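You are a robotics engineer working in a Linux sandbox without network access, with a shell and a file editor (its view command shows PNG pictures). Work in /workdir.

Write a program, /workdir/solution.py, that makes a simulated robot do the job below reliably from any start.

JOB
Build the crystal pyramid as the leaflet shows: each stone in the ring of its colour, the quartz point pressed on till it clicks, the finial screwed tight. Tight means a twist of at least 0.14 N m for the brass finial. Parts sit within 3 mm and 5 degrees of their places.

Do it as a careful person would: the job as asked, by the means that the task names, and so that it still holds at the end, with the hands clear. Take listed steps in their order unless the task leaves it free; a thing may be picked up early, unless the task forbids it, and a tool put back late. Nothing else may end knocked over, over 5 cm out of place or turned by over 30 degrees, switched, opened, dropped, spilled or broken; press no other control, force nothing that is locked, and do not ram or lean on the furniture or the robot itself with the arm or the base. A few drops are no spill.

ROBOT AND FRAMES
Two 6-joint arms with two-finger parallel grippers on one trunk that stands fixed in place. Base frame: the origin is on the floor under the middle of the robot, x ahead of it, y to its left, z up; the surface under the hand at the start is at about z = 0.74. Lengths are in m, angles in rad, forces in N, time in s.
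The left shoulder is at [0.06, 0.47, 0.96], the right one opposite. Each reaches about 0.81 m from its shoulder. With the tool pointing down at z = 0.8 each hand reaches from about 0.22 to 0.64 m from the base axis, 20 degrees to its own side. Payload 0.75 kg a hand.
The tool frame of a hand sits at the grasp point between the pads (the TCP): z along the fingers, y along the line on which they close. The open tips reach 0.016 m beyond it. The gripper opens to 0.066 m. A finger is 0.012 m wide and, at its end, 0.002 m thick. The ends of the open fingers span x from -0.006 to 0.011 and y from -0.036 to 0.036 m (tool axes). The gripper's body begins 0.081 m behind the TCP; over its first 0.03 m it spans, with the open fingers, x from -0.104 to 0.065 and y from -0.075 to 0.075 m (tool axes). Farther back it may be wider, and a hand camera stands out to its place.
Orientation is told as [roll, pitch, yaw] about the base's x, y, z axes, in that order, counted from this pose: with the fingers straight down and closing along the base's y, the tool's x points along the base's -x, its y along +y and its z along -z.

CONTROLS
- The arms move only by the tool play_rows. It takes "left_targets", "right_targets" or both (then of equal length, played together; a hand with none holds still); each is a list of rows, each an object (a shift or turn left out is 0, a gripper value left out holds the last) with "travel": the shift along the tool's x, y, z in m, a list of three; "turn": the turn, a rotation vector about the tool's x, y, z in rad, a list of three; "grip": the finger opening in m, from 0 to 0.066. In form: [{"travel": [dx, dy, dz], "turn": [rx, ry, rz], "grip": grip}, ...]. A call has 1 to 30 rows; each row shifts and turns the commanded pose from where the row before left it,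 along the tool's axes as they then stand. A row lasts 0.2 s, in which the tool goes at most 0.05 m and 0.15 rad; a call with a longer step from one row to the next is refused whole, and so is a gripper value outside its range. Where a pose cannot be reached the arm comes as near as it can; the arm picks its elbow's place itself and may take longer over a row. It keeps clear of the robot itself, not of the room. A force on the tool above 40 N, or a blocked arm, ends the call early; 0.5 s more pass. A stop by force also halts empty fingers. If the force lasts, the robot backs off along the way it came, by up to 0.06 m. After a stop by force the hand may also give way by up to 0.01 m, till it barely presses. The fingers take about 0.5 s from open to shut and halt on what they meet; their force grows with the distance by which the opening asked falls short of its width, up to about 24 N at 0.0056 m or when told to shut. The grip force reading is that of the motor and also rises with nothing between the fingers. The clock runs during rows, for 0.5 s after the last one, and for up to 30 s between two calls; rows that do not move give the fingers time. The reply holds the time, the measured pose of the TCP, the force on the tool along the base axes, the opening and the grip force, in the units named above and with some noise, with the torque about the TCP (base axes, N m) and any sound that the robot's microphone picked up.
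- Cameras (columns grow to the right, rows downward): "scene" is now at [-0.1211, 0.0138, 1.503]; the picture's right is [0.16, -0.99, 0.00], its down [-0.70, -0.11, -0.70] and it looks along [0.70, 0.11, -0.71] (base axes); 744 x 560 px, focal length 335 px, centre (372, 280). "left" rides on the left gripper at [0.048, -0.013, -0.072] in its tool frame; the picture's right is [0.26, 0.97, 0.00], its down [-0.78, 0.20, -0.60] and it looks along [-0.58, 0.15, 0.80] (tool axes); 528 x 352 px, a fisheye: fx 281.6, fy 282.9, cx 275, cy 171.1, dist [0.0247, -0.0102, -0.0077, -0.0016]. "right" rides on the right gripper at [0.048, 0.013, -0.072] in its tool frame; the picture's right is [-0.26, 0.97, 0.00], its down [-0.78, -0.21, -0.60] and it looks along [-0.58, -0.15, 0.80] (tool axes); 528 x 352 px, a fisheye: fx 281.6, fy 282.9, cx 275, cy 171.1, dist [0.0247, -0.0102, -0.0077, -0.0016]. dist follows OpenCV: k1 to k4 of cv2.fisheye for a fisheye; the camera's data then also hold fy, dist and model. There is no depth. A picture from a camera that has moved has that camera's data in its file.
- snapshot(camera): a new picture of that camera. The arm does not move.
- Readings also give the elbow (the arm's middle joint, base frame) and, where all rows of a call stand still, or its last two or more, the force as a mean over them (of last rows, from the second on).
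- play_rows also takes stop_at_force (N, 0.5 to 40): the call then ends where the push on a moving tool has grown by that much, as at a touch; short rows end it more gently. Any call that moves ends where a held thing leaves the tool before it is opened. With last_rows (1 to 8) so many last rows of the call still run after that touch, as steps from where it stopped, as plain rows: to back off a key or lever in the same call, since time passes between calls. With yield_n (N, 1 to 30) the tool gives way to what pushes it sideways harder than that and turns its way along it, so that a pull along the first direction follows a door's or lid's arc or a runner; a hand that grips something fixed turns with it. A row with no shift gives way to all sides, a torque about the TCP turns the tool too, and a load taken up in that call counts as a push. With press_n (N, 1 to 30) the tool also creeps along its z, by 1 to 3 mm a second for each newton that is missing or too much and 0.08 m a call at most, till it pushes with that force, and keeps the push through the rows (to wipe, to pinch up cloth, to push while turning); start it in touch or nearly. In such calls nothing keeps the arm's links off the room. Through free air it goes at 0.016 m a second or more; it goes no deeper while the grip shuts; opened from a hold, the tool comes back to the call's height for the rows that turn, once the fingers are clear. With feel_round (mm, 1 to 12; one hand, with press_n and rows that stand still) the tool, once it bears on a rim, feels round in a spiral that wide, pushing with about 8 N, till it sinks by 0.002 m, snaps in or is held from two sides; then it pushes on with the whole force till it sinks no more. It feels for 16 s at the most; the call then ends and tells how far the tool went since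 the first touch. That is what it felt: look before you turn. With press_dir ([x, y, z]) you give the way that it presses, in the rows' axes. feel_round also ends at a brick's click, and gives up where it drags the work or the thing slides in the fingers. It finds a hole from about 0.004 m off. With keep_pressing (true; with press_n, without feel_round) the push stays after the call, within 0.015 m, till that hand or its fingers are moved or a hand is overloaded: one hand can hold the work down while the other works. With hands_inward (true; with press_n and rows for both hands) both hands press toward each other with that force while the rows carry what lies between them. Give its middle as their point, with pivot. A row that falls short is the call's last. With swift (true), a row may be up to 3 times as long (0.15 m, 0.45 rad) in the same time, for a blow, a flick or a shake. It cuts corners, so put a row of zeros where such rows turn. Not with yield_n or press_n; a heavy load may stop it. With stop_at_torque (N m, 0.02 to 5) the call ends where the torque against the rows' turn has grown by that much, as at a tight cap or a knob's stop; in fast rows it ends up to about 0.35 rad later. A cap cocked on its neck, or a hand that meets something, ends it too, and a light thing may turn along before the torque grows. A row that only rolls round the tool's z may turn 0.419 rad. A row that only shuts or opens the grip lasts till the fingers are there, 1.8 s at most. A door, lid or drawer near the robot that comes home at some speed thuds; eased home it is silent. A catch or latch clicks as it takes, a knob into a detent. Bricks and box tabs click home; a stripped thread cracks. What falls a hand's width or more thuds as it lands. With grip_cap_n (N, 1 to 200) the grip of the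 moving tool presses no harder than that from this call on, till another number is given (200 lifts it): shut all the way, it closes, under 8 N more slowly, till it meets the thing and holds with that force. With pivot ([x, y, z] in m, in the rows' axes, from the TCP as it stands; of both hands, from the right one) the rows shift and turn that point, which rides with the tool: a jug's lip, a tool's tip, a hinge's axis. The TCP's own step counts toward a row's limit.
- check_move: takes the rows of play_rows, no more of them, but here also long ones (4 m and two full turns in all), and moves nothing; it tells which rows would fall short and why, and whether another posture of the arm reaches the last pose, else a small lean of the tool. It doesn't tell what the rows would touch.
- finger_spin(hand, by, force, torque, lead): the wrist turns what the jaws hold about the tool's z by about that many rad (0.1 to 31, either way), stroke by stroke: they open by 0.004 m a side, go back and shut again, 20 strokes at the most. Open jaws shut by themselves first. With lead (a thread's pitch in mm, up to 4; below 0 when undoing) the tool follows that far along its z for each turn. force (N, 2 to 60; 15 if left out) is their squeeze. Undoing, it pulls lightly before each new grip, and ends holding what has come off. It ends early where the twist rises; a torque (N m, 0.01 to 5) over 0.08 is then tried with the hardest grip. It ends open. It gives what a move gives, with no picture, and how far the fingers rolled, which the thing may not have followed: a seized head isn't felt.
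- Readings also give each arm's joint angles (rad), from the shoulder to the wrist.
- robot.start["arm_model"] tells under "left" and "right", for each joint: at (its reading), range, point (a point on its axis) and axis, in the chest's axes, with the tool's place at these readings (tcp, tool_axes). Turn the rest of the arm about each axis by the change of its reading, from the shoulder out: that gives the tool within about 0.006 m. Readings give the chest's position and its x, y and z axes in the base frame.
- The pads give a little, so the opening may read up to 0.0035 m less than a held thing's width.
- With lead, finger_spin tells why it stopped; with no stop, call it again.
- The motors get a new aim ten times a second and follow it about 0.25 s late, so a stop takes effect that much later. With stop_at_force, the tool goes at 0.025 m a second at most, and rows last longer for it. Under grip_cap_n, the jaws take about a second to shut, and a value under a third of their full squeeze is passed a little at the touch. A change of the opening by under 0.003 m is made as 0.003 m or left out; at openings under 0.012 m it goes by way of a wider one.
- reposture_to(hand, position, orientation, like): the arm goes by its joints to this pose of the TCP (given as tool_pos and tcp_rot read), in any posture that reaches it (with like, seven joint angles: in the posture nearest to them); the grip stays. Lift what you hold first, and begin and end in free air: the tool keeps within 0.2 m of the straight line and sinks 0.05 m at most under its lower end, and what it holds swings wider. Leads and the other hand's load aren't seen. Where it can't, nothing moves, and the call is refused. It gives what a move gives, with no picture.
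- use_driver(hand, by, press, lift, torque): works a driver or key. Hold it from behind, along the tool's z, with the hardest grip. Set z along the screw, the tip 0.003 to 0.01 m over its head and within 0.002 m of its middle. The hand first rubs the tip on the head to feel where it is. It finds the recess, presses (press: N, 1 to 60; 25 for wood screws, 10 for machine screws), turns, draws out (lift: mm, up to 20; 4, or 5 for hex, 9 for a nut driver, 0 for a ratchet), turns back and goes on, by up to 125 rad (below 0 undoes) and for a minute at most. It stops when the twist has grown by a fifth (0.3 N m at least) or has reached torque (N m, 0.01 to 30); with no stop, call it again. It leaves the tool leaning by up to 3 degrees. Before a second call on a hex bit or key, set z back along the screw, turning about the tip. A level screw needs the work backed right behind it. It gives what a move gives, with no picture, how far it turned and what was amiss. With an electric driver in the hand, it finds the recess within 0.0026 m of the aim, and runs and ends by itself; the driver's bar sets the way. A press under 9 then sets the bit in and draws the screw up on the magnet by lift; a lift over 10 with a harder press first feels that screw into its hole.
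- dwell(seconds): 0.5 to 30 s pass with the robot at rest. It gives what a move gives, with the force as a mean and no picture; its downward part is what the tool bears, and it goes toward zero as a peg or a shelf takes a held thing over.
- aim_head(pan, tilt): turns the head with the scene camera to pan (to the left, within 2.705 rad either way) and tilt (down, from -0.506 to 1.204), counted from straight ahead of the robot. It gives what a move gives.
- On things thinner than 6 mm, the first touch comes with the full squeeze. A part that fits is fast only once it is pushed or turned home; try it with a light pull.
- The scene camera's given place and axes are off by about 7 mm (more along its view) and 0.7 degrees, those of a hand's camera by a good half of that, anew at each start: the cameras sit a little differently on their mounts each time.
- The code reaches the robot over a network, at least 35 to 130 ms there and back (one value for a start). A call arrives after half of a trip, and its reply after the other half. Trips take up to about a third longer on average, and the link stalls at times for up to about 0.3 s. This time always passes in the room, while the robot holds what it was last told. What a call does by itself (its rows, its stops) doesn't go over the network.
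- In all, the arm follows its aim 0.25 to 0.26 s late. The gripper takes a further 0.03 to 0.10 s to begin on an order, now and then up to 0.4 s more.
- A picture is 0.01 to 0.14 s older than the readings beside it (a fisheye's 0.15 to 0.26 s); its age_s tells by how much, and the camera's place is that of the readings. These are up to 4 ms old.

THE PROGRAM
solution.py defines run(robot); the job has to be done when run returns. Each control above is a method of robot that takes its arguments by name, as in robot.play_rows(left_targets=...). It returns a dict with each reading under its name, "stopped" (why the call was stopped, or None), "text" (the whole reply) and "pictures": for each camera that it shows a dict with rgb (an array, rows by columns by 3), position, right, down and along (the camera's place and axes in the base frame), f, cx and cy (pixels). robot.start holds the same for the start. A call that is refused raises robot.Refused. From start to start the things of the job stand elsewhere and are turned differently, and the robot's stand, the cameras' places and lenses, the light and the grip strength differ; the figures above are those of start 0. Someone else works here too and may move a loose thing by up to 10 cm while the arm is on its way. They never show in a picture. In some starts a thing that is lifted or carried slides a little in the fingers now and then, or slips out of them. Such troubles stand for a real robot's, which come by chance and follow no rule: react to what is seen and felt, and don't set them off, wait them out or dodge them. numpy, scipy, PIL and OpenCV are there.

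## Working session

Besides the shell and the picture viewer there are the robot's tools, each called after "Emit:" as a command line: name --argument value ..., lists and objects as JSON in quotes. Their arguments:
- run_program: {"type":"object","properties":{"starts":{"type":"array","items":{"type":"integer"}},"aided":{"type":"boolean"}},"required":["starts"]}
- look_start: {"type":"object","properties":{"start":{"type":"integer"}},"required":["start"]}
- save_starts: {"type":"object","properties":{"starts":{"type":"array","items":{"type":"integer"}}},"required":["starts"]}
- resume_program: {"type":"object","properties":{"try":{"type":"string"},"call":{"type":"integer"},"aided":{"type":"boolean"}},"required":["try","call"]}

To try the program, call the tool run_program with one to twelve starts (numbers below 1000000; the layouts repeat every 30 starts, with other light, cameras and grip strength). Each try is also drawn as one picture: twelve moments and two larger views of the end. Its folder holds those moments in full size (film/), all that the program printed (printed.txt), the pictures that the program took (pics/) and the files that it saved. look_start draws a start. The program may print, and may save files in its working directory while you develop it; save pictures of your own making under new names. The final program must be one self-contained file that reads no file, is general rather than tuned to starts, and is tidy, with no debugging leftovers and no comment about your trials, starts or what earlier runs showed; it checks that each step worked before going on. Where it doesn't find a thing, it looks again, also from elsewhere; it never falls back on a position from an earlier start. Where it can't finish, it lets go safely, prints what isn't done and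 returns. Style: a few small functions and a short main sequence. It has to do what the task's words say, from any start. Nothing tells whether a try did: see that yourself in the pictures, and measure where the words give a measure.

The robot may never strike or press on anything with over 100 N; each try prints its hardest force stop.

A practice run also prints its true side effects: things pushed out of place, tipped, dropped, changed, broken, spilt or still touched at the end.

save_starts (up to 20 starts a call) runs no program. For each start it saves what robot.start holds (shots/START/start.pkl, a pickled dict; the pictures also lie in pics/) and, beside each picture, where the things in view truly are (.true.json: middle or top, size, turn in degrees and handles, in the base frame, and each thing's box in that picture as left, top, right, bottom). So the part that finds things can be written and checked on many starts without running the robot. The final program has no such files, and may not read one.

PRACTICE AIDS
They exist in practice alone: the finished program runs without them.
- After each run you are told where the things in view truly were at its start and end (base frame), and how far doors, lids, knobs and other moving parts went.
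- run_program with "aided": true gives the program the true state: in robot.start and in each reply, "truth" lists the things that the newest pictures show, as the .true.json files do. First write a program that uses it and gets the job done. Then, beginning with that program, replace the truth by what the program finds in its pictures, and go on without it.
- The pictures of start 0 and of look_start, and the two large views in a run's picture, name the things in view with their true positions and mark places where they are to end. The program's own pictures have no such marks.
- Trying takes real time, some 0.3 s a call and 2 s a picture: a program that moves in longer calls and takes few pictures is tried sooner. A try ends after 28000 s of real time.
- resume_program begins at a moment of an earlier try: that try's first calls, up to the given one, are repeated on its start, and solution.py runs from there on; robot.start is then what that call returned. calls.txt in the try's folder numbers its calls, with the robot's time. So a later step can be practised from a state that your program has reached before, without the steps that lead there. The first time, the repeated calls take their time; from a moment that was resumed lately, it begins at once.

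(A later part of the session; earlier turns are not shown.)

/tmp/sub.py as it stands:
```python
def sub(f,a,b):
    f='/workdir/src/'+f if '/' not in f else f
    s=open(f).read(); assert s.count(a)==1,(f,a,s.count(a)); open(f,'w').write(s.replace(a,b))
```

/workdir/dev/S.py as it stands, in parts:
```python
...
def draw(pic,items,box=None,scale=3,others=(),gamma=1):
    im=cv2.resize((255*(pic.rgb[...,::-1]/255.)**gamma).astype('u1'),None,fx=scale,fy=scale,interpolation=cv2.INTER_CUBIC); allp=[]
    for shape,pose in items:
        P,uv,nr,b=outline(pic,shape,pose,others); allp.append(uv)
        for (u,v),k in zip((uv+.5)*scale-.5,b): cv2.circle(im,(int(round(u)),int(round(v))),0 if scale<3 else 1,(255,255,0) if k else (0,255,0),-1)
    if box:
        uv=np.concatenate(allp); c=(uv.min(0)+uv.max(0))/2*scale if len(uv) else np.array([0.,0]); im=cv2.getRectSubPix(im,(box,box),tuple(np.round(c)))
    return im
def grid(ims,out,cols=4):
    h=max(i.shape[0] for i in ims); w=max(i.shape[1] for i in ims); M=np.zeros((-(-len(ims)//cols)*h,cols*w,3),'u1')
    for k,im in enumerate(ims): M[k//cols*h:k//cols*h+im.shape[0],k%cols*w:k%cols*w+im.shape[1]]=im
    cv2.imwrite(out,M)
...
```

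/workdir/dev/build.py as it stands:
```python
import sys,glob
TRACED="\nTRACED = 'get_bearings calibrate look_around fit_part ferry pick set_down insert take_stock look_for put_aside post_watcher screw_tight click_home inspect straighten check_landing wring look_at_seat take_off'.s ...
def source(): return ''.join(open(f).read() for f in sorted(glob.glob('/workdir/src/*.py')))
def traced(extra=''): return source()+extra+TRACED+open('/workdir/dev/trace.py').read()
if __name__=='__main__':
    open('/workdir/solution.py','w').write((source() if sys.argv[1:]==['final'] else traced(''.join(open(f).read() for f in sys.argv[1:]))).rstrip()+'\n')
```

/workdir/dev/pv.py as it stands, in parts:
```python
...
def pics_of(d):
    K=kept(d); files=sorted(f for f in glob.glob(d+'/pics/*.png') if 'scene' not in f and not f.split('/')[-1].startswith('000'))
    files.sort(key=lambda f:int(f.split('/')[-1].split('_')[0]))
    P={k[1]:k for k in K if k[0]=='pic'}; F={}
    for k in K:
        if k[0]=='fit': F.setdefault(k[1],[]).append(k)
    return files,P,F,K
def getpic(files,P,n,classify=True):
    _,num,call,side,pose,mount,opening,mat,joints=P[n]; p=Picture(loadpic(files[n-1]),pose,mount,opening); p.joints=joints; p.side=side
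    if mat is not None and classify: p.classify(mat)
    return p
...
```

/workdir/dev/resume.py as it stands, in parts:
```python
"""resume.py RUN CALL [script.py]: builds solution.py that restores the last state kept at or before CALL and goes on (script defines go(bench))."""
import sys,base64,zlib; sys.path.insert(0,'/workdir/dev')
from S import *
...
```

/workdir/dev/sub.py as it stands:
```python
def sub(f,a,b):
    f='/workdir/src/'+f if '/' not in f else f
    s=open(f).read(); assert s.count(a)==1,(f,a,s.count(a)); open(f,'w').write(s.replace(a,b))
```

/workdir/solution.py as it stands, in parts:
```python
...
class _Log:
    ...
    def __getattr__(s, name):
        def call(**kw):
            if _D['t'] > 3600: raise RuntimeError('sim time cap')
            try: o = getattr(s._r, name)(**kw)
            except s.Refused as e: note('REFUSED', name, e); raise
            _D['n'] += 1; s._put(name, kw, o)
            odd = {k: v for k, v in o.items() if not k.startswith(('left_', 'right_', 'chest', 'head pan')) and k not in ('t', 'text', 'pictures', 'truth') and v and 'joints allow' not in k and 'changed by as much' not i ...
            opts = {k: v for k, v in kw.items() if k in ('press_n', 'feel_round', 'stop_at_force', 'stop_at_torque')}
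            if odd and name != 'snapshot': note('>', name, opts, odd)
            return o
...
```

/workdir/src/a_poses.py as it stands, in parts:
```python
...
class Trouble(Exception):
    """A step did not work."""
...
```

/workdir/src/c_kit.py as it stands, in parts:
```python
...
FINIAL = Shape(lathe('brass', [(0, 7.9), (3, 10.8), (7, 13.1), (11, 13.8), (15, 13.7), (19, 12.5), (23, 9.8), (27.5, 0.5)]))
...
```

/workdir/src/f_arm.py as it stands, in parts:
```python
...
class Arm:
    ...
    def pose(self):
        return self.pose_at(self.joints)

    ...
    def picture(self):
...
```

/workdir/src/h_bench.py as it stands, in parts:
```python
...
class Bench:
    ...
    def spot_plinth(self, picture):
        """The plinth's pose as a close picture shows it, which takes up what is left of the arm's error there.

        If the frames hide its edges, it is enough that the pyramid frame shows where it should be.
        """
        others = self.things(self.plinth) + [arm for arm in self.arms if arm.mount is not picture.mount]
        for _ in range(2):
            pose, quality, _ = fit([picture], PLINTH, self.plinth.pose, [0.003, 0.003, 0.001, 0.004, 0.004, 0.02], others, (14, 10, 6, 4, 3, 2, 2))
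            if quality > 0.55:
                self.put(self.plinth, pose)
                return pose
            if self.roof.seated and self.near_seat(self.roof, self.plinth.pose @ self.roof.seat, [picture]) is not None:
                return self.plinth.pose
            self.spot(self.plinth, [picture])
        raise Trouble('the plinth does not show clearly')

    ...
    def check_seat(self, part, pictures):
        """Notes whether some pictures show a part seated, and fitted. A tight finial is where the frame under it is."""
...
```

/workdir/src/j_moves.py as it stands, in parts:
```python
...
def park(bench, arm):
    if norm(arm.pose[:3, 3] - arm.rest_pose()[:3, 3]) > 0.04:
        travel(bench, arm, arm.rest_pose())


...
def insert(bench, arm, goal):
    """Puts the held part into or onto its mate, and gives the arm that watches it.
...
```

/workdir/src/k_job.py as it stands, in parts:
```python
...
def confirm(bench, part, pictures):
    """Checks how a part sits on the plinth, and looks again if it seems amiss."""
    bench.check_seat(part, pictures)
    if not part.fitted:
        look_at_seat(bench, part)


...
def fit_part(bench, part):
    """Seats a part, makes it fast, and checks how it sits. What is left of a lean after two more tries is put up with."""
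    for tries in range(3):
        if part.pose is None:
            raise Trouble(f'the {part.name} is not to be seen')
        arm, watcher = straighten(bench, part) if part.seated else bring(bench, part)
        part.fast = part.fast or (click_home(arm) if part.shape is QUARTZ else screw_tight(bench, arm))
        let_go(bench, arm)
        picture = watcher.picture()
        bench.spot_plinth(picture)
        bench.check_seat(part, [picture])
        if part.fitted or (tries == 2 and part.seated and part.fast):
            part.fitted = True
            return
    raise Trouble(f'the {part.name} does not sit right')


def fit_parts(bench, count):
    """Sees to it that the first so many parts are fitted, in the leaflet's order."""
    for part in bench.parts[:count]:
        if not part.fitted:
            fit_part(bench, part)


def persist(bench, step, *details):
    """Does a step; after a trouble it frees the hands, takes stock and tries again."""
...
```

View /tmp/v.png

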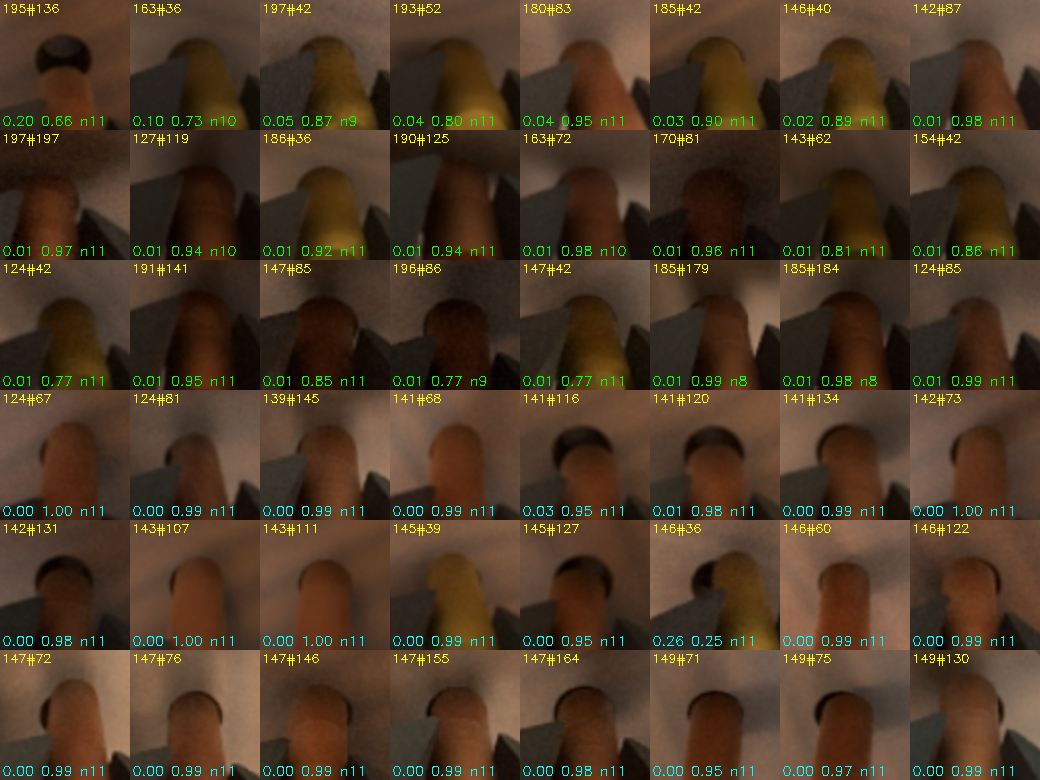

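```bash
cd /workdir; cat > /tmp/e.py <<'E'
import sys; sys.path.insert(0,'/workdir/dev')
from sub import sub
sub('h_bench.py','if quality > 0.55:\n                self.put','if quality > 0.45:\n                self.put')
sub('k_job.py','''        bench.spot_plinth(picture)
        bench.check_seat(part, [picture])
        if part.fitted or''','''        as_seen = bench.spot_plinth(picture)
        picture.pose = bench.plinth.pose @ inv(as_seen) @ picture.pose
        confirm(bench, part, [picture])
        if part.fitted or''')
E
python3 /tmp/e.py; cat dev/resume.py; for s in 166 127 185; do echo "== $s"; grep -n "TROUBLE\|take_stock\|fit_part" runs/019_start$s/notes.txt | tail -22 | awk -F: '{print $2}' | cut -c1-70 | tr '\n' ';'; echo; done
```

```text
"""resume.py RUN CALL [script.py]: builds solution.py that restores the last state kept at or before CALL and goes on (script defines go(bench))."""
import sys,base64,zlib; sys.path.insert(0,'/workdir/dev')
from S import *
import build
K=[k for k in kept('/workdir/runs/'+sys.argv[1]) if k[0]=='state']
if len(sys.argv)<3: print(*[(k[1],k[2],k[3]) for k in K],sep='\n'); sys.exit()
k=[k for k in K if k[1]<=int(sys.argv[2])][-1]; print(k[1:4])
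blob=base64.b64encode(zlib.compress(pickle.dumps(k[4]))).decode()
extra='''
def run(robot):
    import base64, zlib, pickle
    st = pickle.loads(zlib.decompress(base64.b64decode(%r)))
    robot.start = robot.dwell(seconds=0.5); b = Bench(robot); b.__dict__.update(st['bench'])
    for a, d in zip(b.arms, st['arms']):
        a.__dict__.update(d); a.note(robot.start); a.adrift = True
    for p, d in zip([b.plinth, b.rack] + b.parts, st['parts']):
        p.__dict__.update(d)
        if 'seated' not in d: p.seated = p.fitted
    b.sightings = [(b.arms[s[0] < 0], *s[1:]) for s in st['sightings']]
    go(b)
''' % blob
extra+=open(sys.argv[3]).read() if len(sys.argv)>3 else 'def go(b): build(b)\n'
open('/workdir/solution.py','w').write(build.traced(extra))
== 166
1107  2279   TROUBLE the finial is not to be seen;1107  2279  take_stock ;1176  2447  fit_part finial ;1176  2447   TROUBLE the finial is not to be seen;1176  2447  take_stock ;1244  2617  fit_part finial ;1244  2617   TROUBLE the finial is not to be seen;1244  2617  take_stock ;1305  2772  fit_part finial ;1305  2772   TROUBLE the finial is not to be seen;1305  2772  take_stock ;1373  2947  fit_part finial ;1373  2947   TROUBLE the finial is not to be seen;1373  2947  take_stock ;1440  3114  fit_part finial ;1440  3114   TROUBLE the finial is not to be seen;1440  3114  take_stock ;1510  3287  fit_part finial ;1510  3287   TROUBLE the finial is not to be seen;1510  3287  take_stock ;1576  3462  fit_part finial ;1576  3462   TROUBLE the finial is not to be seen;
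== 127
 724  1490   TROUBLE the short post is not to be seen; 724  1490  take_stock ; 779  1645  fit_part short post ; 779  1645   TROUBLE the short post is not to be seen; 779  1645  take_stock ; 833  1801  fit_part short post ; 833  1801   TROUBLE the short post is not to be seen; 833  1801  take_stock ; 895  1962  fit_part short post ; 895  1962   TROUBLE the short post is not to be seen; 895  1962  take_stock ; 953  2124  fit_part short post ; 953  2124   TROUBLE the short post is not to be seen; 953  2124  take_stock ;1013  2294  fit_part short post ;1013  2294   TROUBLE the short post is not to be seen;1013  2294  take_stock ;1079  2463  fit_part short post ;1079  2463   TROUBLE the short post is not to be seen;1079  2463  take_stock ;1144  2634  fit_part short post ;1144  2634   TROUBLE the short post is not to be seen;
== 185
 381   738  take_stock ; 407   797  fit_part blue stone ; 432   853  fit_part pink stone ; 457   895  fit_part purple stone ; 512   986    TROUBLE the purple stone is not in the fingers; 512   986  take_stock ; 549  1074     TROUBLE the purple stone is not in the fingers; 549  1074  take_stock ; 586  1167     TROUBLE the purple stone is not in the fingers; 586  1167  take_stock ; 622  1252     TROUBLE the purple stone is not in the fingers; 622  1252  take_stock ; 660  1348     TROUBLE the purple stone is not in the fingers; 660  1348  take_stock ; 693  1432  fit_part green stone ; 717  1476  fit_part short post ; 744  1526  fit_part short post ; 769  1569  fit_part short post ; 794  1610  fit_part short post ; 830  1680  fit_part tie frame ; 858  1736  fit_part pyramid frame ; 886  1785  fit_part finial ;
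```

```bash
cd /workdir; cat > dev/x_stock.py <<'E'
def go(b):
    todo = [k for k, p in enumerate(b.parts) if not p.fitted][0]; first = [True]
    def step(b, count):
        if first.pop() if first else False: raise Trouble('resumed')
        fit_parts(b, count)
    try:
        persist(b, step, min(todo + 1, len(b.parts)) if todo < 16 else len(b.parts))
        persist(b, inspect)
    except Trouble as e: print('FAILED', e)
    for a in b.arms: park(b, a)
    print([p.name for p in b.parts if not p.fitted])
E
python3 dev/resume.py 019_start166 | tail -16 | tr '\n' ' '; awk '$1>=930 && $1<=1010' runs/019_start166/notes.txt | grep -v "fit #" | cut -c1-140 | head -50
```

```text
(1107, 'fit_part', 'finial') (1107, 'take_stock', '') (1176, 'fit_part', 'finial') (1176, 'take_stock', '') (1244, 'fit_part', 'finial') (1244, 'take_stock', '') (1305, 'fit_part', 'finial') (1305, 'take_stock', '') (1373, 'fit_part', 'finial') (1373, 'take_stock', '') (1440, 'fit_part', 'finial') (1440, 'take_stock', '') (1510, 'fit_part', 'finial') (1510, 'take_stock', '') (1576, 'fit_part', 'finial') (1577, 'end', '')  933  1889   check_seat pyramid frame FITTED [ 0.2 -0.5  0.8  7.6  0.2  1.1]
 933  1889  fit_part finial 
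 933  1889   seating finial ideal plan(1.0 left 0)
 933  1889   seating finial  plan(1.4 left 0)
 933  1889   pick left finial [ 0  0 25] [542 441 740]
 942  1904    touch  [-1.8 -0.2  0.1] z 17.7 [-0.4  0.6  0.8]
 943  1906    touch  [-0.  -0.5  0.2] z 12.79 [-3.8 -0.5  1.1]
 944  1906    grip 25.7
 945  1909   insert left [387 138 916] 
 952  1920    touch MET [0.5 0.1 4.8] z 194.11 [0.2 0.6 1.1]
 952  1920    check_landing left 
 959  1928    touch MET [-0.  -0.5  4.4] z 193.75 [-1.1  1.5  2. ]
 959  1928    check_landing left 
 966  1936    touch  [-0.1 -0.4  4.4] z 193.72 [-1.7  1.5  8.9]
 967  1938    touch MET [ 7.8 10.   1.5] z 173.78 [1.4 0.5 3.6]
 967  1938   screw_tight left 
 968  1945    rolled roll (-2.1,)  [-2.5 -1.4  0.6] z 174.41 [-0.5  1.5 -1. ] j6 -2.10 T -0.02 gf 33 
 974  1950   check_seat finial NONE 
 974  1950   TROUBLE the finial is not to be seen
 974  1950  put_aside left 
 974  1950  put_aside right 
 974  1950  take_stock 
 974  1950   look_around 
 994  1996   inspect 
1000  2013   look_for finial 
1000  2013    inspect 
1010  2038     check_seat finial NONE 
1010  2038    search finial  0.40@[288 552 753]L 0.29@[326 546 755]L 0.25@[355 569 753]L 0.22@[293 543 754]L
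```

```bash
cd /workdir; python3 dev/resume.py 019_start166 974 dev/x_stock.py; sed -i "s/_D\['t'\] > 3600/_D['t'] > 4200/" solution.py; sed -n 975,978p runs/019_start166/calls.txt | cut -c1-120
```

```text
(974, 'take_stock', '')
975 1951.6 s reposture_to
976 1955.8 s play_rows
977 1955.9 s snapshot
978 1961.7 s play_rows
```

Emit:
resume_program --try "019_start166" --call 974

```text
start 166: the program ran to its end; ended at 4205 s after 977 calls; force stops 0; side effects: py finial is still touched; picture: runs/021_start166/film.png
truly, at the start (base frame, m): walnut plinth middle [0.532, -0.034, 0.753], turned 5.0 degrees; tall copper post middle [0.582, 0.315, 0.803], turned -90.0 degrees; tall copper post middle [0.582, 0.275, 0.803], turned -90.0 degrees; tall copper post middle [0.582, 0.235, 0.803], turned -90.0 degrees; tall copper post middle [0.582, 0.195, 0.803], turned -90.0 degrees; short copper post middle [0.538, 0.295, 0.778], turned -90.0 degrees; short copper post middle [0.538, 0.255, 0.778], turned -90.0 degrees; short copper post middle [0.538, 0.215, 0.778], turned -90.0 degrees; short copper post middle [0.538, 0.175, 0.778], turned -90.0 degrees; brass spindle middle [0.582, 0.155, 0.776], turned -90.0 degrees; black spiral disc middle [0.305, 0.027, 0.745], turned 152.0 degrees; copper coil middle [0.401, 0.051, 0.752], turned 117.0 degrees; purple stone middle [0.491, 0.149, 0.755], turned 11.0 degrees; green stone middle [0.333, 0.266, 0.755], turned -122.0 degrees; blue stone middle [0.404, 0.359, 0.755], turned -148.0 degrees; pink stone middle [0.644, 0.202, 0.755], turned -12.0 degrees
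truly, at the end (base frame, m): walnut plinth middle [0.383, 0.138, 0.753], turned 0.0 degrees; tall copper post middle [0.423, 0.178, 0.806], turned 122.0 degrees; tall copper post middle [0.422, 0.098, 0.806], turned -37.0 degrees; tall copper post middle [0.342, 0.099, 0.807], turned -127.0 degrees; tall copper post middle [0.343, 0.178, 0.807], turned 145.0 degrees; short copper post middle [0.455, 0.21, 0.781], turned 11.0 degrees; short copper post middle [0.454, 0.066, 0.781], turned 168.0 degrees; short copper post middle [0.31, 0.066, 0.781], turned 35.0 degrees; short copper post middle [0.311, 0.21, 0.781], turned -46.0 degrees; black spiral disc middle [0.383, 0.138, 0.771], turned -9.0 degrees; copper coil middle [0.383, 0.138, 0.788], turned -43.0 degrees; purple stone middle [0.382, 0.078, 0.772], turned -77.0 degrees; green stone middle [0.443, 0.137, 0.772], turned -136.0 degrees; blue stone middle [0.382, 0.198, 0.772], turned 62.0 degrees; pink stone middle [0.323, 0.138, 0.772], turned 17.0 degrees; copper tie frame middle [0.383, 0.138, 0.806], turned 0.0 degrees
Trouble: resumed.
Trouble: the pyramid frame is not in the fingers.
Trouble: the finial does not go home.
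Trouble: the finial is not in the fingers.
Trouble: the place of the finial is out of reach.
Trouble: the finial does not go home.
Trouble: the finial has slipped out of the fingers.
Trouble: the finial has slipped out of the fingers.
gets': rows[:30]}, **options))
              ~~~~~~~~~~~~~~~~~~~~^^^^^^^^^^^^^^^^^^^^^^^^^^^^^^^^^^^^^^^^^^^^^^^^^^
  File "solution.py", line 1958, in call
    if _D['t'] > 4200: raise RuntimeError('sim time cap')
                       ^^^^^^^^^^^^^^^^^^^^^^^^^^^^^^^^^^
RuntimeError: sim time cap
```

```bash
cd /workdir; grep -v "fit #" runs/021_start166/notes.txt | grep -v "check_seat.*FITTED\|seating\|resting\|look_around\|put_aside" | cut -c1-150 | head -150
```

```text
   1  1952  take_stock 
  28  2015   look_at_seat finial 
  34  2028    check_seat finial NONE 
  34  2028   look_for finial 
  34  2028    search finial  0.36@[287 550 753]L 0.26@[343 541 755]L 0.21@[314 534 755]L 0.13@[371 531 754]L
  34  2028    search_build finial 0.37@[442 141 771] up0.25
  41  2055   take_off finial 
  41  2055    ferry pyramid frame 
  41  2055     pick left pyramid frame [-2  0 73] [387 138 850]
  46  2067      check_seat pyramid frame LOOSE [ -2.    5.5   0.2 -50.4 -19.4  39.5]
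  49  2076      touch  [ 0.5 -1.   2. ] z 178.15 [ 1.  -0.8  1.3]
  50  2077      touch  [ 0.2 -0.8  0.8] z 171.93 [ 0.5 -0.6  2.2]
  51  2078      grip 0.0
  52  2079      TROUBLE the pyramid frame is not in the fingers
  52  2079  take_stock 
  78  2140   take_off finial 
  78  2140    ferry tie frame 
  78  2140     pick left tie frame [ 71 -74  17] [387 138 800]
  82  2149      check_seat tie frame SEATED [  1.7   0.8  -0.8 -10.9  10.7  -1.6]
  85  2156      touch  [-2.4 -0.6 -2.2] z 67.48 [-1.1  0.   1.3]
  86  2157      touch  [-1.2  1.1 -0.7] z 63.97 [-3.4  1.7  0.6]
  87  2158      grip 18.0
  88  2160     set_down left [422 359 740] 
  95  2173      touch MET [1.3 0.6 5.2] z 0.9 [-1.4  0.   2.2]
  99  2177   take_stock 
 126  2237    take_off finial 
 126  2237     ferry finial 
 126  2237      pick left finial [  4 -13  15] [439 143 778]
 134  2256       touch  [ 3.6  4.  -0.8] z 45.36 [6.4 2.9 7.7]
 135  2257       touch  [4.2 3.4 0.4] z 41.58 [7.3 2.7 7.3]
 136  2258       grip 27.5
 137  2260      set_down left [432 350 754] 
 144  2272       touch MET [ 1.4 -0.9  5.4] z 15.28 [ 1.9 -1.   1.2]
 148  2275    take_stock 
 176  2343     look_at_seat pyramid frame 
 185  2364      check_seat pyramid frame NONE 
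 185  2364     look_for pyramid frame 
 185  2364      search pyramid frame  0.08@[ 769 -238  742] 0.06@[ 752 -224  743] 0.04@[ 518 -542  738] 0.04@[ 723 -228  740]
 185  2364      search_build pyramid frame 0.63@[377 111 771] up1.00 0.62@[377 111 771] up1.00 0.00@[384 112 777] up-0.06 0.00@[371 108 776] up0.06
 193  2418     take_off pyramid frame 
 193  2418      ferry pyramid frame 
 193  2418       pick left pyramid frame [ 0  0 73] [377 111 770]
 202  2437        touch  [-2.5  0.3  0.2] z 95.87 [ 0.2 -0.4  1. ]
 203  2438        touch  [-0.4  1.  -1.8] z 88.83 [-3.7  2.8  0.5]
 204  2439        grip 18.0
 205  2441       set_down left [601 418 740] 
 212  2456        touch MET [1.6 0.3 3.7] z -0.28 [1.9 0.4 1.3]
 216  2460     take_stock 
 242  2520      check_seat purple stone LOOSE [ 3.4  0.4  0.6 -1.1 27.8 -0. ]
 242  2520      look_at_seat purple stone 
 251  2544       check_seat purple stone LOOSE [ -1.8   1.    4.5  35.8 339.1 -14.5]
 251  2544      take_off purple stone 
 251  2544       ferry purple stone 
 251  2544        pick right purple stone [-8  0 29] [385  76 761]
 259  2572         touch  [-0.  -0.8 -2.6] z 42.57 [-1.8 -0.8  0.1]
 260  2572         touch  [ 0.4 -0.5 -0.1] z 40.06 [-4.  -4.6  2. ]
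 261  2573         grip 18.3
 262  2576        set_down right [303   3 740] 
 269  2589         touch MET [0.7 2.4 3.8] z -0.15 [-0.4  1.4  2.6]
 273  2593      take_stock 
 301  2660  fit_part purple stone 
 301  2660   pick right purple stone [-8  0 29] [304   2 740]
 309  2690    touch  [ 0.1  0.2 -1.7] z 23.15 [-1.1 -2.2  2. ]
 310  2691    touch  [0.9 0.1 1.3] z 21.2 [0.5 0.4 1.8]
 311  2692    touch  [ 0.2 -0.2 -0.9] z 18.98 [0.4 0.  1.2]
 312  2693    grip 18.3
 313  2695   insert right [386  78 756] 
 322  2708    touch  [1.1 1.2 2.2] z 29.75 [ 0.2 -0.2  1.6]
 323  2710    touch  [-1.2  0.1  0.1] z 17.18 [-2.4 -3.   4.4]
 327  2713  fit_part tie frame 
 327  2713   pick left tie frame [74 71 17] [425 354 740]
 336  2733    touch  [-0.8  0.3 -0.5] z 11.92 [-0.5 -0.2  1.4]
 337  2734    touch  [-2.3 -0.8 -0.8] z 6.63 [-3.5 -0.7  5.1]
 338  2735    grip 17.6
 339  2737   insert left [389 136 800] 
 343  2747    post_watcher left 
 349  2758    touch  [-0.6  0.  -1.6] z 71.81 [0.9 0.9 0.2]
 350  2760    touch MET [ 1.2 -1.   3.7] z 58.2 [-0.9  0.6  4.4]
 355  2768  fit_part pyramid frame 
 355  2768   pick left pyramid frame [ 0  0 73] [601 418 739]
 365  2787    touch  [ 1.3 -0.4  1. ] z 66.32 [1.  0.2 2. ]
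 366  2788    touch  [-0.8 -0.1  0.2] z 60.46 [ 0.4 -0.2  1.9]
 367  2789    grip 17.4
 368  2791   insert left [386 134 850] 
 376  2809    touch  [-0.4 -0.2  0.6] z 125.38 [ 0.6 -0.6  0.7]
 377  2811    touch MET [ 1.2 -0.4  7.9] z 112.65 [ 0.6 -1.1  0.4]
 381  2815  fit_part finial 
 381  2815   ferry finial 
 381  2815    pick left finial [ 2 -8 20] [435 350 753]
 389  2834     touch  [2.3 0.1 1.6] z 17.79 [0.1 0.5 0.6]
 390  2835     touch MET [-0.5 -0.4  2.3] z 13.5 [-1.   0.3  2.9]
 391  2836     grip 26.8
 392  2839    set_down left [422 311 740] 
 398  2853     touch MET [ 1.3 -0.7  7.3] z 3.3 [-0.6  1.1  4.4]
 402  2857   pick left finial [ 0  0 25] [423 309 740]
 411  2872    touch  [-1.4 -0.3 -0.9] z 17.77 [-1.1  1.   1.1]
 412  2872    touch  [ 0.7 -0.4  1.3] z 14.93 [0.8 1.1 1.2]
 413  2873    touch  [ 0.1 -1.3 -0. ] z 13.62 [ 1.6 -1.3  0.8]
 414  2874    grip 26.2
 415  2876   insert left [386 137 916] 
 422  2887    touch  [0.1 0.3 0.9] z 189.45 [ 0.4 -0.6  0.4]
 423  2888    touch MET [-0.3  0.2 16.8] z 188.33 [-1.3  1.2 -1.5]
 423  2888    check_landing left 
 430  2898    touch  [1.  0.3 1.9] z 190.7 [-0.7  0.1  6.3]
 431  2899    touch MET [-1.8  0.3 16.2] z 187.93 [-3.5  3.6 -1.9]
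 431  2899    check_landing left 
 438  2910    touch  [ 0.5 -2.1  2.7] z 191.38 [ 2.1 -2.1  6.6]
 439  2911    touch MET [-0.5 -1.3 19.7] z 191.32 [-2.7  2.3 -1.4]
 440  2929    > play_rows {'press_n': 8, 'feel_round': 4} {'the left tool went since the first touch': [-0.001, -0.0001, -0.0006]}
 441  2930    pressed feel ()  [ 2.3 -2.5 -0.4] z 190.96 [0.5 0.2 6.8] j6 1.94 T -0.02 gf 33 
 441  2930    check_landing left 
 448  2938    touch  [ 1.1 -1.6  2.6] z 191.4 [ 1.  -0.2  8.8]
 449  2939    touch MET [ 2.2 -2.2 19.6] z 191.35 [-2.   0.9  3.3]
 450  2957    > play_rows {'press_n': 8, 'feel_round': 4} {'the left tool went since the first touch': [-0.001, 0.0008, -0.0008]}
 451  2958    pressed feel ()  [ 0.8 -0.8 -0.5] z 190.92 [-0.9 -0.1  6.4] j6 1.94 T -0.02 gf 33 
 451  2958    check_landing left 
 458  2965    touch  [-0.4 -0.5  2.4] z 191.29 [-1.1  0.1  3.1]
 459  2967    touch MET [ 1.5 -2.1 19.2] z 191.1 [-0.4  1.   4.3]
 460  2984    > play_rows {'press_n': 8, 'feel_round': 4} {'the left tool went since the first touch': [-0.0009, -0.0001, -0.0006]}
 461  2985    pressed feel ()  [ 0.6 -1.7 -0.5] z 190.64 [1.  0.4 7.5] j6 1.94 T -0.01 gf 33 
 461  2985    check_landing left 
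 468  2993    touch  [0.6 0.3 1.9] z 190.79 [-0.8  1.3  4.5]
 469  2994    touch MET [ 2.7 -4.2 19.2] z 191.05 [ 2.  -0.7  3.3]
 470  3012    > play_rows {'press_n': 8, 'feel_round': 4} {'the left tool went since the first touch': [0.0006, -0.0008, -0.0006]}
 471  3013    pressed feel ()  [ 1.5 -1.2 -0.5] z 190.61 [-0.7  2.   8.1] j6 1.93 T 0.00 gf 33 
 471  3013    check_landing left 
 473  3015    TROUBLE the finial does not go home
 473  3015   set_down left [363 335 740] 
 479  3028    touch MET [-0.1  0.9  7.6] z 3.61 [ 1.4 -0.5  7. ]
 483  3032  take_stock 
 510  3097  fit_part finial 
 510  3097   pick left finial [ 0  0 25] [362 339 740]
 517  3113    touch  [ 1.2 -0.2  1.7] z 19.7 [1.3 0.4 1.9]
 518  3114    touch  [-1.   0.6 -1.4] z 11.62 [0.2 0.  1.4]
 519  3115    grip 30.6
 520  3116    TROUBLE the finial is not in the fingers
 520  3116  take_stock 
 546  3177   look_at_seat finial 
 552  3190    check_seat finial NONE 
 552  3190   look_for finial 
 552  3190    search finial  0.79@[362 340 741]
 552  3190    search_build finial 0.17@[210 -27 801] up0.53 0.14@[211  12 829] up-0.52 0.14@[214 -24 810] up0.03
 557  3214  fit_part finial 
 557  3214   pick left finial [ 0  0 25] [357 338 741]
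 562  3224    touch  [ 1.1 -0.7 -0.1] z 18.86 [ 1.1 -0.5  1.4]
 563  3225    touch  [ 0.5 -0.2  0.8] z 14.77 [ 1.5 -0.4  1. ]
 564  3226    grip 25.7
 565  3228   insert left [386 138 916] 
 572  3242    touch  [-0.   0.  -0.2] z 188.24 [ 0.4 -0.2  0.6]
 573  3243    touch MET [-0.6  0.7 15. ] z 186.45 [-1.3  2.   0.7]
```

View /workdir/runs/021_start166/film.png

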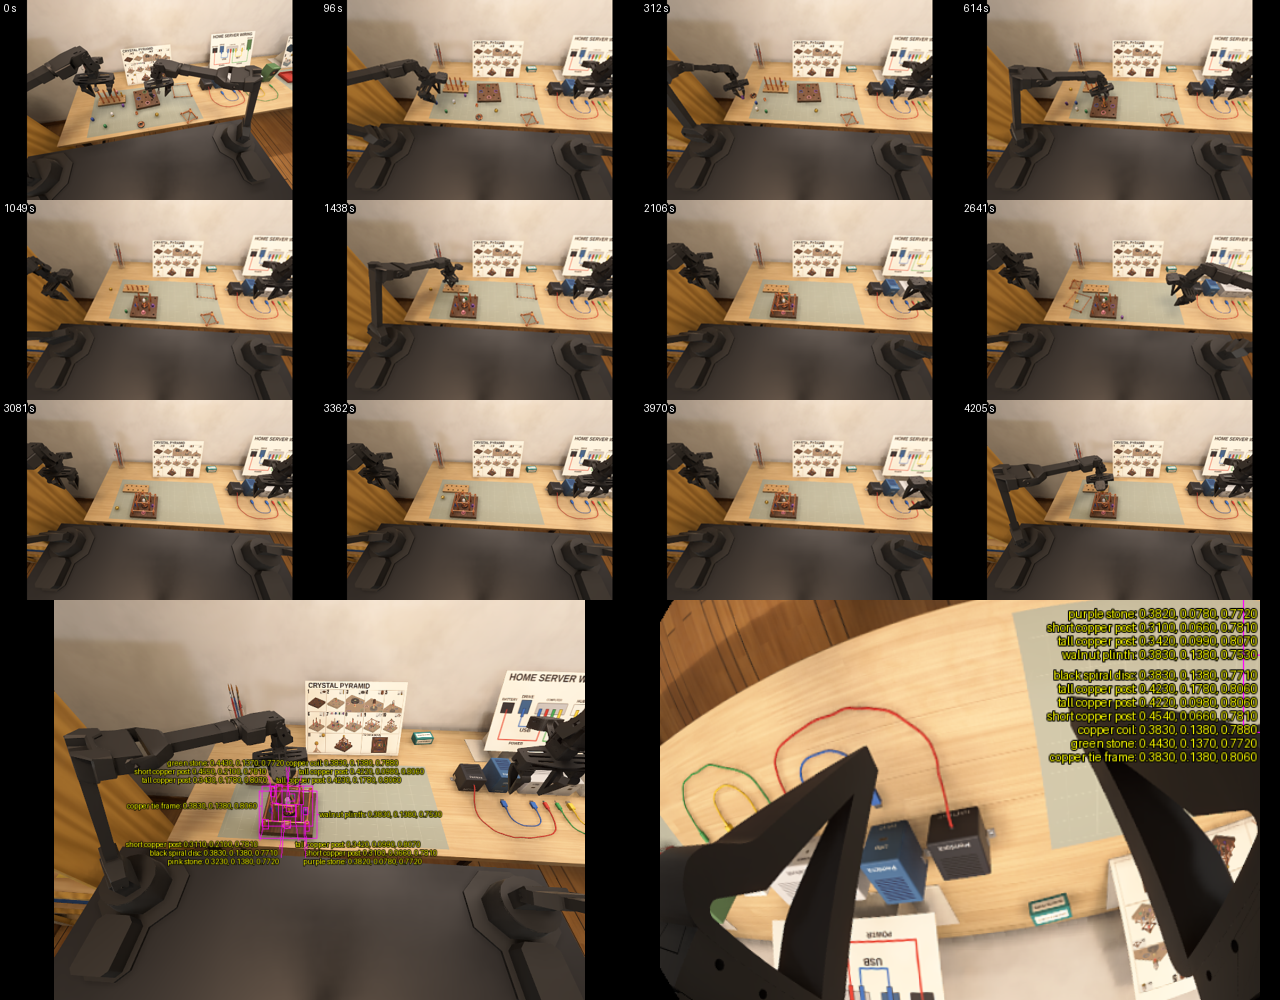

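```bash
cd /workdir
awk '$1>=573' runs/021_start166/notes.txt | grep -v "fit #" | grep -v "check_seat.*FITTED\|seating\|resting\|look_around\|put_aside\|check_landing\|play_rows\|pressed feel" | cut -c1-130 | awk '!/touch  /' | head -90
```

```text
 573  3243    touch MET [-0.6  0.7 15. ] z 186.45 [-1.3  2.   0.7]
 581  3255    touch MET [-0.6 -1.2 16.8] z 187.96 [-1.9  2.9 -1.7]
 589  3265    touch MET [ 0.1 -1.5 13.9] z 185.69 [-0.8  1.   3.1]
 594  3294    TROUBLE the place of the finial is out of reach
 594  3294   set_down left [458 323 740] 
 601  3312    touch MET [ 1.  -0.3  6.5] z 2.45 [ 2.9 -0.3  5.2]
 605  3316  take_stock 
 632  3379  fit_part finial 
 632  3379   pick left finial [ 0  0 25] [465 322 740]
 641  3404    grip 29.9
 642  3406   insert left [387 137 916] 
 651  3423    touch MET [-2.5  0.7 18. ] z 189.21 [-2.2  3.9 -2. ]
 659  3433    touch MET [ 0.1  0.4 14.7] z 186.36 [-0.1 -0.2  1.1]
 667  3444    touch MET [-1.1 -1.7 15.7] z 187.14 [-1.2  1.3 -0.3]
 677  3472    touch MET [ 2.1 -1.4 18.7] z 190.04 [0.7 0.1 4.5]
 687  3504    touch MET [ 0.7 -3.4 18.7] z 189.94 [-1.   0.7  2.7]
 697  3534    touch MET [ 1.8 -2.3 16. ] z 188.43 [-0.2 -1.   3.2]
 701  3555    TROUBLE the finial does not go home
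 701  3555   set_down left [348 290 754] 
 707  3570    touch MET [-0.1  1.9  5.9] z 15.58 [ 1.3 -1.3  3.7]
 711  3573    search finial  0.92@[360 287 754]L
 711  3573  take_stock 
 738  3635  fit_part finial 
 738  3635   ferry finial 
 738  3635    pick left finial [  3 -10  22] [360 287 754]
 749  3658     grip 26.0
 750  3660    set_down left [398 299 740] 
 755  3677     touch MET [ 1.  -0.4  9.2] z 5.17 [-1.2 -0.1  0.8]
 759  3681     search finial  0.85@[408 278 740]
 759  3681   pick left finial [ 0  0 25] [408 278 740]
 771  3698    grip 29.0
 772  3700   insert left [387 138 916] 
 777  3719    TROUBLE the finial has slipped out of the fingers
 777  3719  take_stock 
 804  3787   look_at_seat finial 
 810  3800    check_seat finial NONE 
 810  3800   look_for finial 
 810  3800    search finial  0.72@[364 306 741]
 810  3800    search_build finial 0.78@[371 299 746] up0.61
 814  3821  fit_part finial 
 814  3821   ferry finial 
 814  3821    pick left finial [12  7 15] [354 310 759]
 823  3836     grip 26.0
 824  3838    set_down left [421 400 754] 
 832  3855     touch MET [0.3 1.3 6.6] z 16.41 [-0.2 -1.5  1.8]
 836  3859   ferry finial 
 836  3859    pick left finial [10  3 22] [417 407 754]
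 847  3879     grip 26.0
 848  3881    set_down left [398 347 740] 
 856  3904     touch MET [-0.2  0.2  4.4] z 0.44 [-0.6 -1.1  1.1]
 860  3908   pick left finial [ 0  0 25] [399 346 740]
 872  3931    grip 25.7
 873  3933   insert left [387 138 916] 
 875  3937    TROUBLE the finial has slipped out of the fingers
 875  3937  take_stock 
 902  4004   look_at_seat finial 
 908  4017    check_seat finial NONE 
 908  4017   look_for finial 
 908  4017    search finial  0.86@[420 281 740]
 908  4017    search_build finial 0.85@[426 277 743] up0.77
 916  4047  fit_part finial 
 916  4047   pick left finial [ 0  0 25] [419 280 740]
 925  4062    grip 25.7
 926  4064   insert left [387 137 916] 
 934  4081    touch MET [-0.4 -0.4 11.1] z 182.95 [-1.5  1.5 -1. ]
 934  4081   screw_tight left 
 935  4088    rolled roll (-2.1,)  [-1.2  2.2  0.9] z 183.88 [-1.2  0.8 -1.7] j6 -2.09 T 0.03 gf 33 
 937  4089    gap 5.12
 939  4097    rolled roll (2.1,)  [ 1.9 -0.3  5. ] z 199.3 [ 2.2 -1.9 -0.4] j6 2.10 T 0.00 gf 0 
 941  4101    grip 26.2
 942  4107    rolled roll (-2.1,)  [-0.1 -0.6 -1. ] z 179.25 [-0.6  1.   1.8] j6 -2.09 T 0.00 gf 33 
 944  4108    gap 5.67
 946  4120    rolled roll (2.1,)  [ 2.7 -0.8  3.3] z 191.68 [ 3.3 -2.8 -0.4] j6 2.10 T 0.01 gf 0 
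 948  4122    grip 26.0
 949  4129    rolled roll (-2.1,)  [-1.1 -0.7 -0.6] z 181.01 [-1.1  1.   3. ] j6 -2.09 T 0.02 gf 33 
 951  4130    gap 4.36
 953  4139    rolled roll (2.1,)  [1.6 0.1 2.1] z 190.11 [ 2.  -1.8 -0.2] j6 2.10 T -0.03 gf 0 
 955  4141    grip 25.7
 956  4148    rolled roll (-2.1,)  [-1.  -1.7 -0.6] z 179.55 [-0.1  0.6  0.7] j6 -2.09 T 0.06 gf 33 
 958  4149    gap 4.63
 960  4158    rolled roll (2.1,)  [2.  0.7 2.5] z 190.49 [ 3.8 -4.4 -0.4] j6 2.10 T -0.02 gf 0 
 962  4160    grip 26.2
 963  4167    rolled roll (-2.1,)  [-0.7  0.3 -0.9] z 179.04 [ 1.8 -0.4  2.6] j6 -2.09 T 0.03 gf 32 
 965  4168    gap 3.78
 967  4177    rolled roll (2.1,)  [ 1.7 -0.2  5. ] z 190.61 [ 1.1 -1.  -0.8] j6 2.10 T 0.00 gf 0 
 969  4179    grip 26.0
 970  4186    rolled roll (-2.1,)  [-0.4 -0.4 -0.7] z 178.93 [-0.7  0.5  3.5] j6 -2.09 T 0.05 gf 33 
 972  4187    gap 3.14
 974  4196    rolled roll (2.1,)  [ 1.1 -0.1  3.7] z 188.98 [ 2.6 -2.7 -0.5] j6 2.10 T 0.00 gf 0 
 976  4198    grip 25.7
```

```bash
cd /workdir; awk '$1>=381 && $1<=600' runs/021_start166/notes.txt | grep "FINIAL" | awk '{k=$4; if(!(k in s)){s[k]=1; print}}' | cut -c1-110 | head -60; ls runs/021_start166/pics | head -5
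```

```text
 386  2828     fit #106 FINIAL q0.82 c0.98 [-0.8  0.2  3.  -0.  -6.4 -0. ]
 396  2848     fit #107 FINIAL q0.69 c0.96 [-0.6  1.3 -0.5 -4.3 -1.3  0.1]
 402  2857     fit #108 FINIAL q0.75 c0.95 [-0.2  0.9  0.4 -0.  -0.   0. ]
 408  2866    fit #109 FINIAL q0.79 c0.98 [-0.1  0.1  0.3  0.   0.   0. ]
 418  2881    fit #110 FINIAL q0.86 c0.96 [-0.2  0.3  0.3  1.2  0.4 -0.7]
 420  2884    fit #111 FINIAL q0.84 c0.91 [-0.3  0.4  0.4  7.1  1.9 -0.7]
 424  2888     fit #112 FINIAL q0.67 c0.93 [ 0.7 -1.9  0.1  4.9  4.9 -0. ]
 426  2891    fit #113 FINIAL q0.70 c0.96 [-0.2  0.4  0.7 -0.5 -0.  -0.5]
 428  2895    fit #114 FINIAL q0.84 c0.91 [-0.1 -0.1  0.1 -0.8 -0.6 -0.4]
 432  2899     fit #115 FINIAL q0.62 c0.95 [ 1.5 -3.7  0.1  8.   0.8  0. ]
 434  2902    fit #116 FINIAL q0.60 c0.95 [-0.2  0.6  0.8 -3.  -1.1 -0.3]
 436  2906    fit #117 FINIAL q0.80 c0.95 [-0.2  0.1  0.   4.3  0.7 -0.4]
 444  2932    fit #119 FINIAL q0.85 c0.98 [-0.2  0.   0.2  1.9 -0.  -0.5]
 446  2934    fit #120 FINIAL q0.82 c0.98 [-0.2  0.   0.3  3.   0.4 -0.4]
 454  2960    fit #122 FINIAL q0.84 c0.98 [-0.2  0.   0.1  8.   1.7 -0.4]
 456  2962    fit #123 FINIAL q0.84 c0.98 [-0.2  0.2  0.2  6.5  1.4 -0.4]
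 464  2988    fit #125 FINIAL q0.84 c0.98 [-0.2 -0.   0.1  0.8 -0.2 -0.4]
 466  2990    fit #126 FINIAL q0.81 c0.97 [-0.1  0.   0.1  3.8  0.6 -0.4]
 477  3025    fit #128 FINIAL q0.80 c0.97 [-0.1 -0.   0.3 -3.  -1.  -0.3]
 483  3032    fit #129 FINIAL q0.70 c0.98 [ 2.4  1.8 -0.  -0.  -0.   0. ]
 514  3108    fit #141 FINIAL q0.63 c0.95 [-0.1  0.   0.  -0.   0.  -0. ]
 552  3190    fit #155 FINIAL q0.24 c0.05 [-1.1 -1.3 -2.3  7.8 -6.3 -0. ]
 557  3214    fit #157 FINIAL q0.89 c0.97 [ -3.9   3.   -0.  200.9 245.7  -5.6]
 559  3218    fit #158 FINIAL q0.74 c0.98 [-0.1 -0.9  0.  -1.   0.8  4. ]
 568  3235    fit #159 FINIAL q0.69 c0.98 [-1.3  2.5 -2.8  7.7  4.3  0.3]
 570  3238    fit #160 FINIAL q0.72 c0.98 [-1.2  2.3 -2.9  7.6  4.3  0.3]
 574  3243     fit #161 FINIAL q0.60 c0.98 [ 0.   0.1  0.   0.5  0.6 -0. ]
 576  3246    fit #162 FINIAL q0.72 c0.98 [-0.2  0.2  0.1 -1.2 -0.3  0.1]
 578  3249    fit #163 FINIAL q0.70 c0.98 [-0.2  0.3  0.3 -1.3 -0.8  0. ]
 582  3255     fit #164 FINIAL q0.65 c0.98 [ 0.6 -0.9  0.   1.9  0.3  0. ]
 584  3257    fit #165 FINIAL q0.69 c0.98 [-0.2  0.4  0.4  1.4  0.7  0. ]
 586  3261    fit #166 FINIAL q0.73 c0.98 [-0.1  0.2  0.2  1.1  0.8 -0. ]
 594  3294    fit #168 FINIAL q0.70 c0.98 [-0.3  0.4  0.9 -1.7 -0.9  0. ]
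 599  3308    fit #169 FINIAL q0.58 c0.98 [-0.2  0.   0.5 -1.2 -0.4 -0. ]
1036_left.json
1036_left.png
1040_left.json
1040_left.png
1042_left.json
```

```bash
cd /workdir; cat > /tmp/a.py <<'E'
import sys; sys.path.insert(0,'/workdir/dev')
from pv import *
files,P,F,K=pics_of('/workdir/runs/021_start166'); print(len(files),len(P),files[:3]); ims=[]
files=files[len(files)-len(P):]
ns=[n for n in sorted(F) if any(f[2]=='FINIAL' for f in F[n]) and n>=106]
print(ns)
for n in [int(a) for a in sys.argv[1:]]:
    p=getpic(files,P,n,False); fs=[f for f in F.get(n,[]) if f[2]=='FINIAL']
    best=max(fs,key=lambda f:f[5]); p.pose=best[6]
    sc=3 if norm(p.pose[:3,3]-best[4][:3,3])>0.13 else 2
    im=draw(p,[(FINIAL,best[4])],260,sc,gamma=0.8); cv2.putText(im,'%d q%.2f up%.2f'%(n,best[5],best[4][2,2]),(5,18),0,0.6,(0,255,255),2); ims.append(im)
grid(ims,'/tmp/v.png',6)
E
python3 /tmp/a.py 106 107 108 109 110 111 112 114 115 120 128 129 141 157 158 159 160 161 168 169
```

```text
267 266 ['/workdir/runs/021_start166/pics/1036_left.png', '/workdir/runs/021_start166/pics/1040_left.png', '/workdir/runs/021_start166/pics/1042_left.png']
[106, 107, 108, 109, 110, 111, 112, 113, 114, 115, 116, 117, 119, 120, 122, 123, 125, 126, 128, 129, 141, 153, 154, 155, 156, 157, 158, 159, 160, 161, 162, 163, 164, 165, 166, 168, 169, 170, 182, 183, 184, 185, 186, 187, 188, 189, 190, 192, 193, 194, 195, 196, 198, 199, 200, 201, 202, 214, 215, 216, 217, 218, 230, 231, 232, 233, 234, 235, 236, 237, 238, 239, 240, 241, 253, 254, 255, 256, 257, 258, 259, 260, 261, 262, 263, 264, 265, 266]
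```

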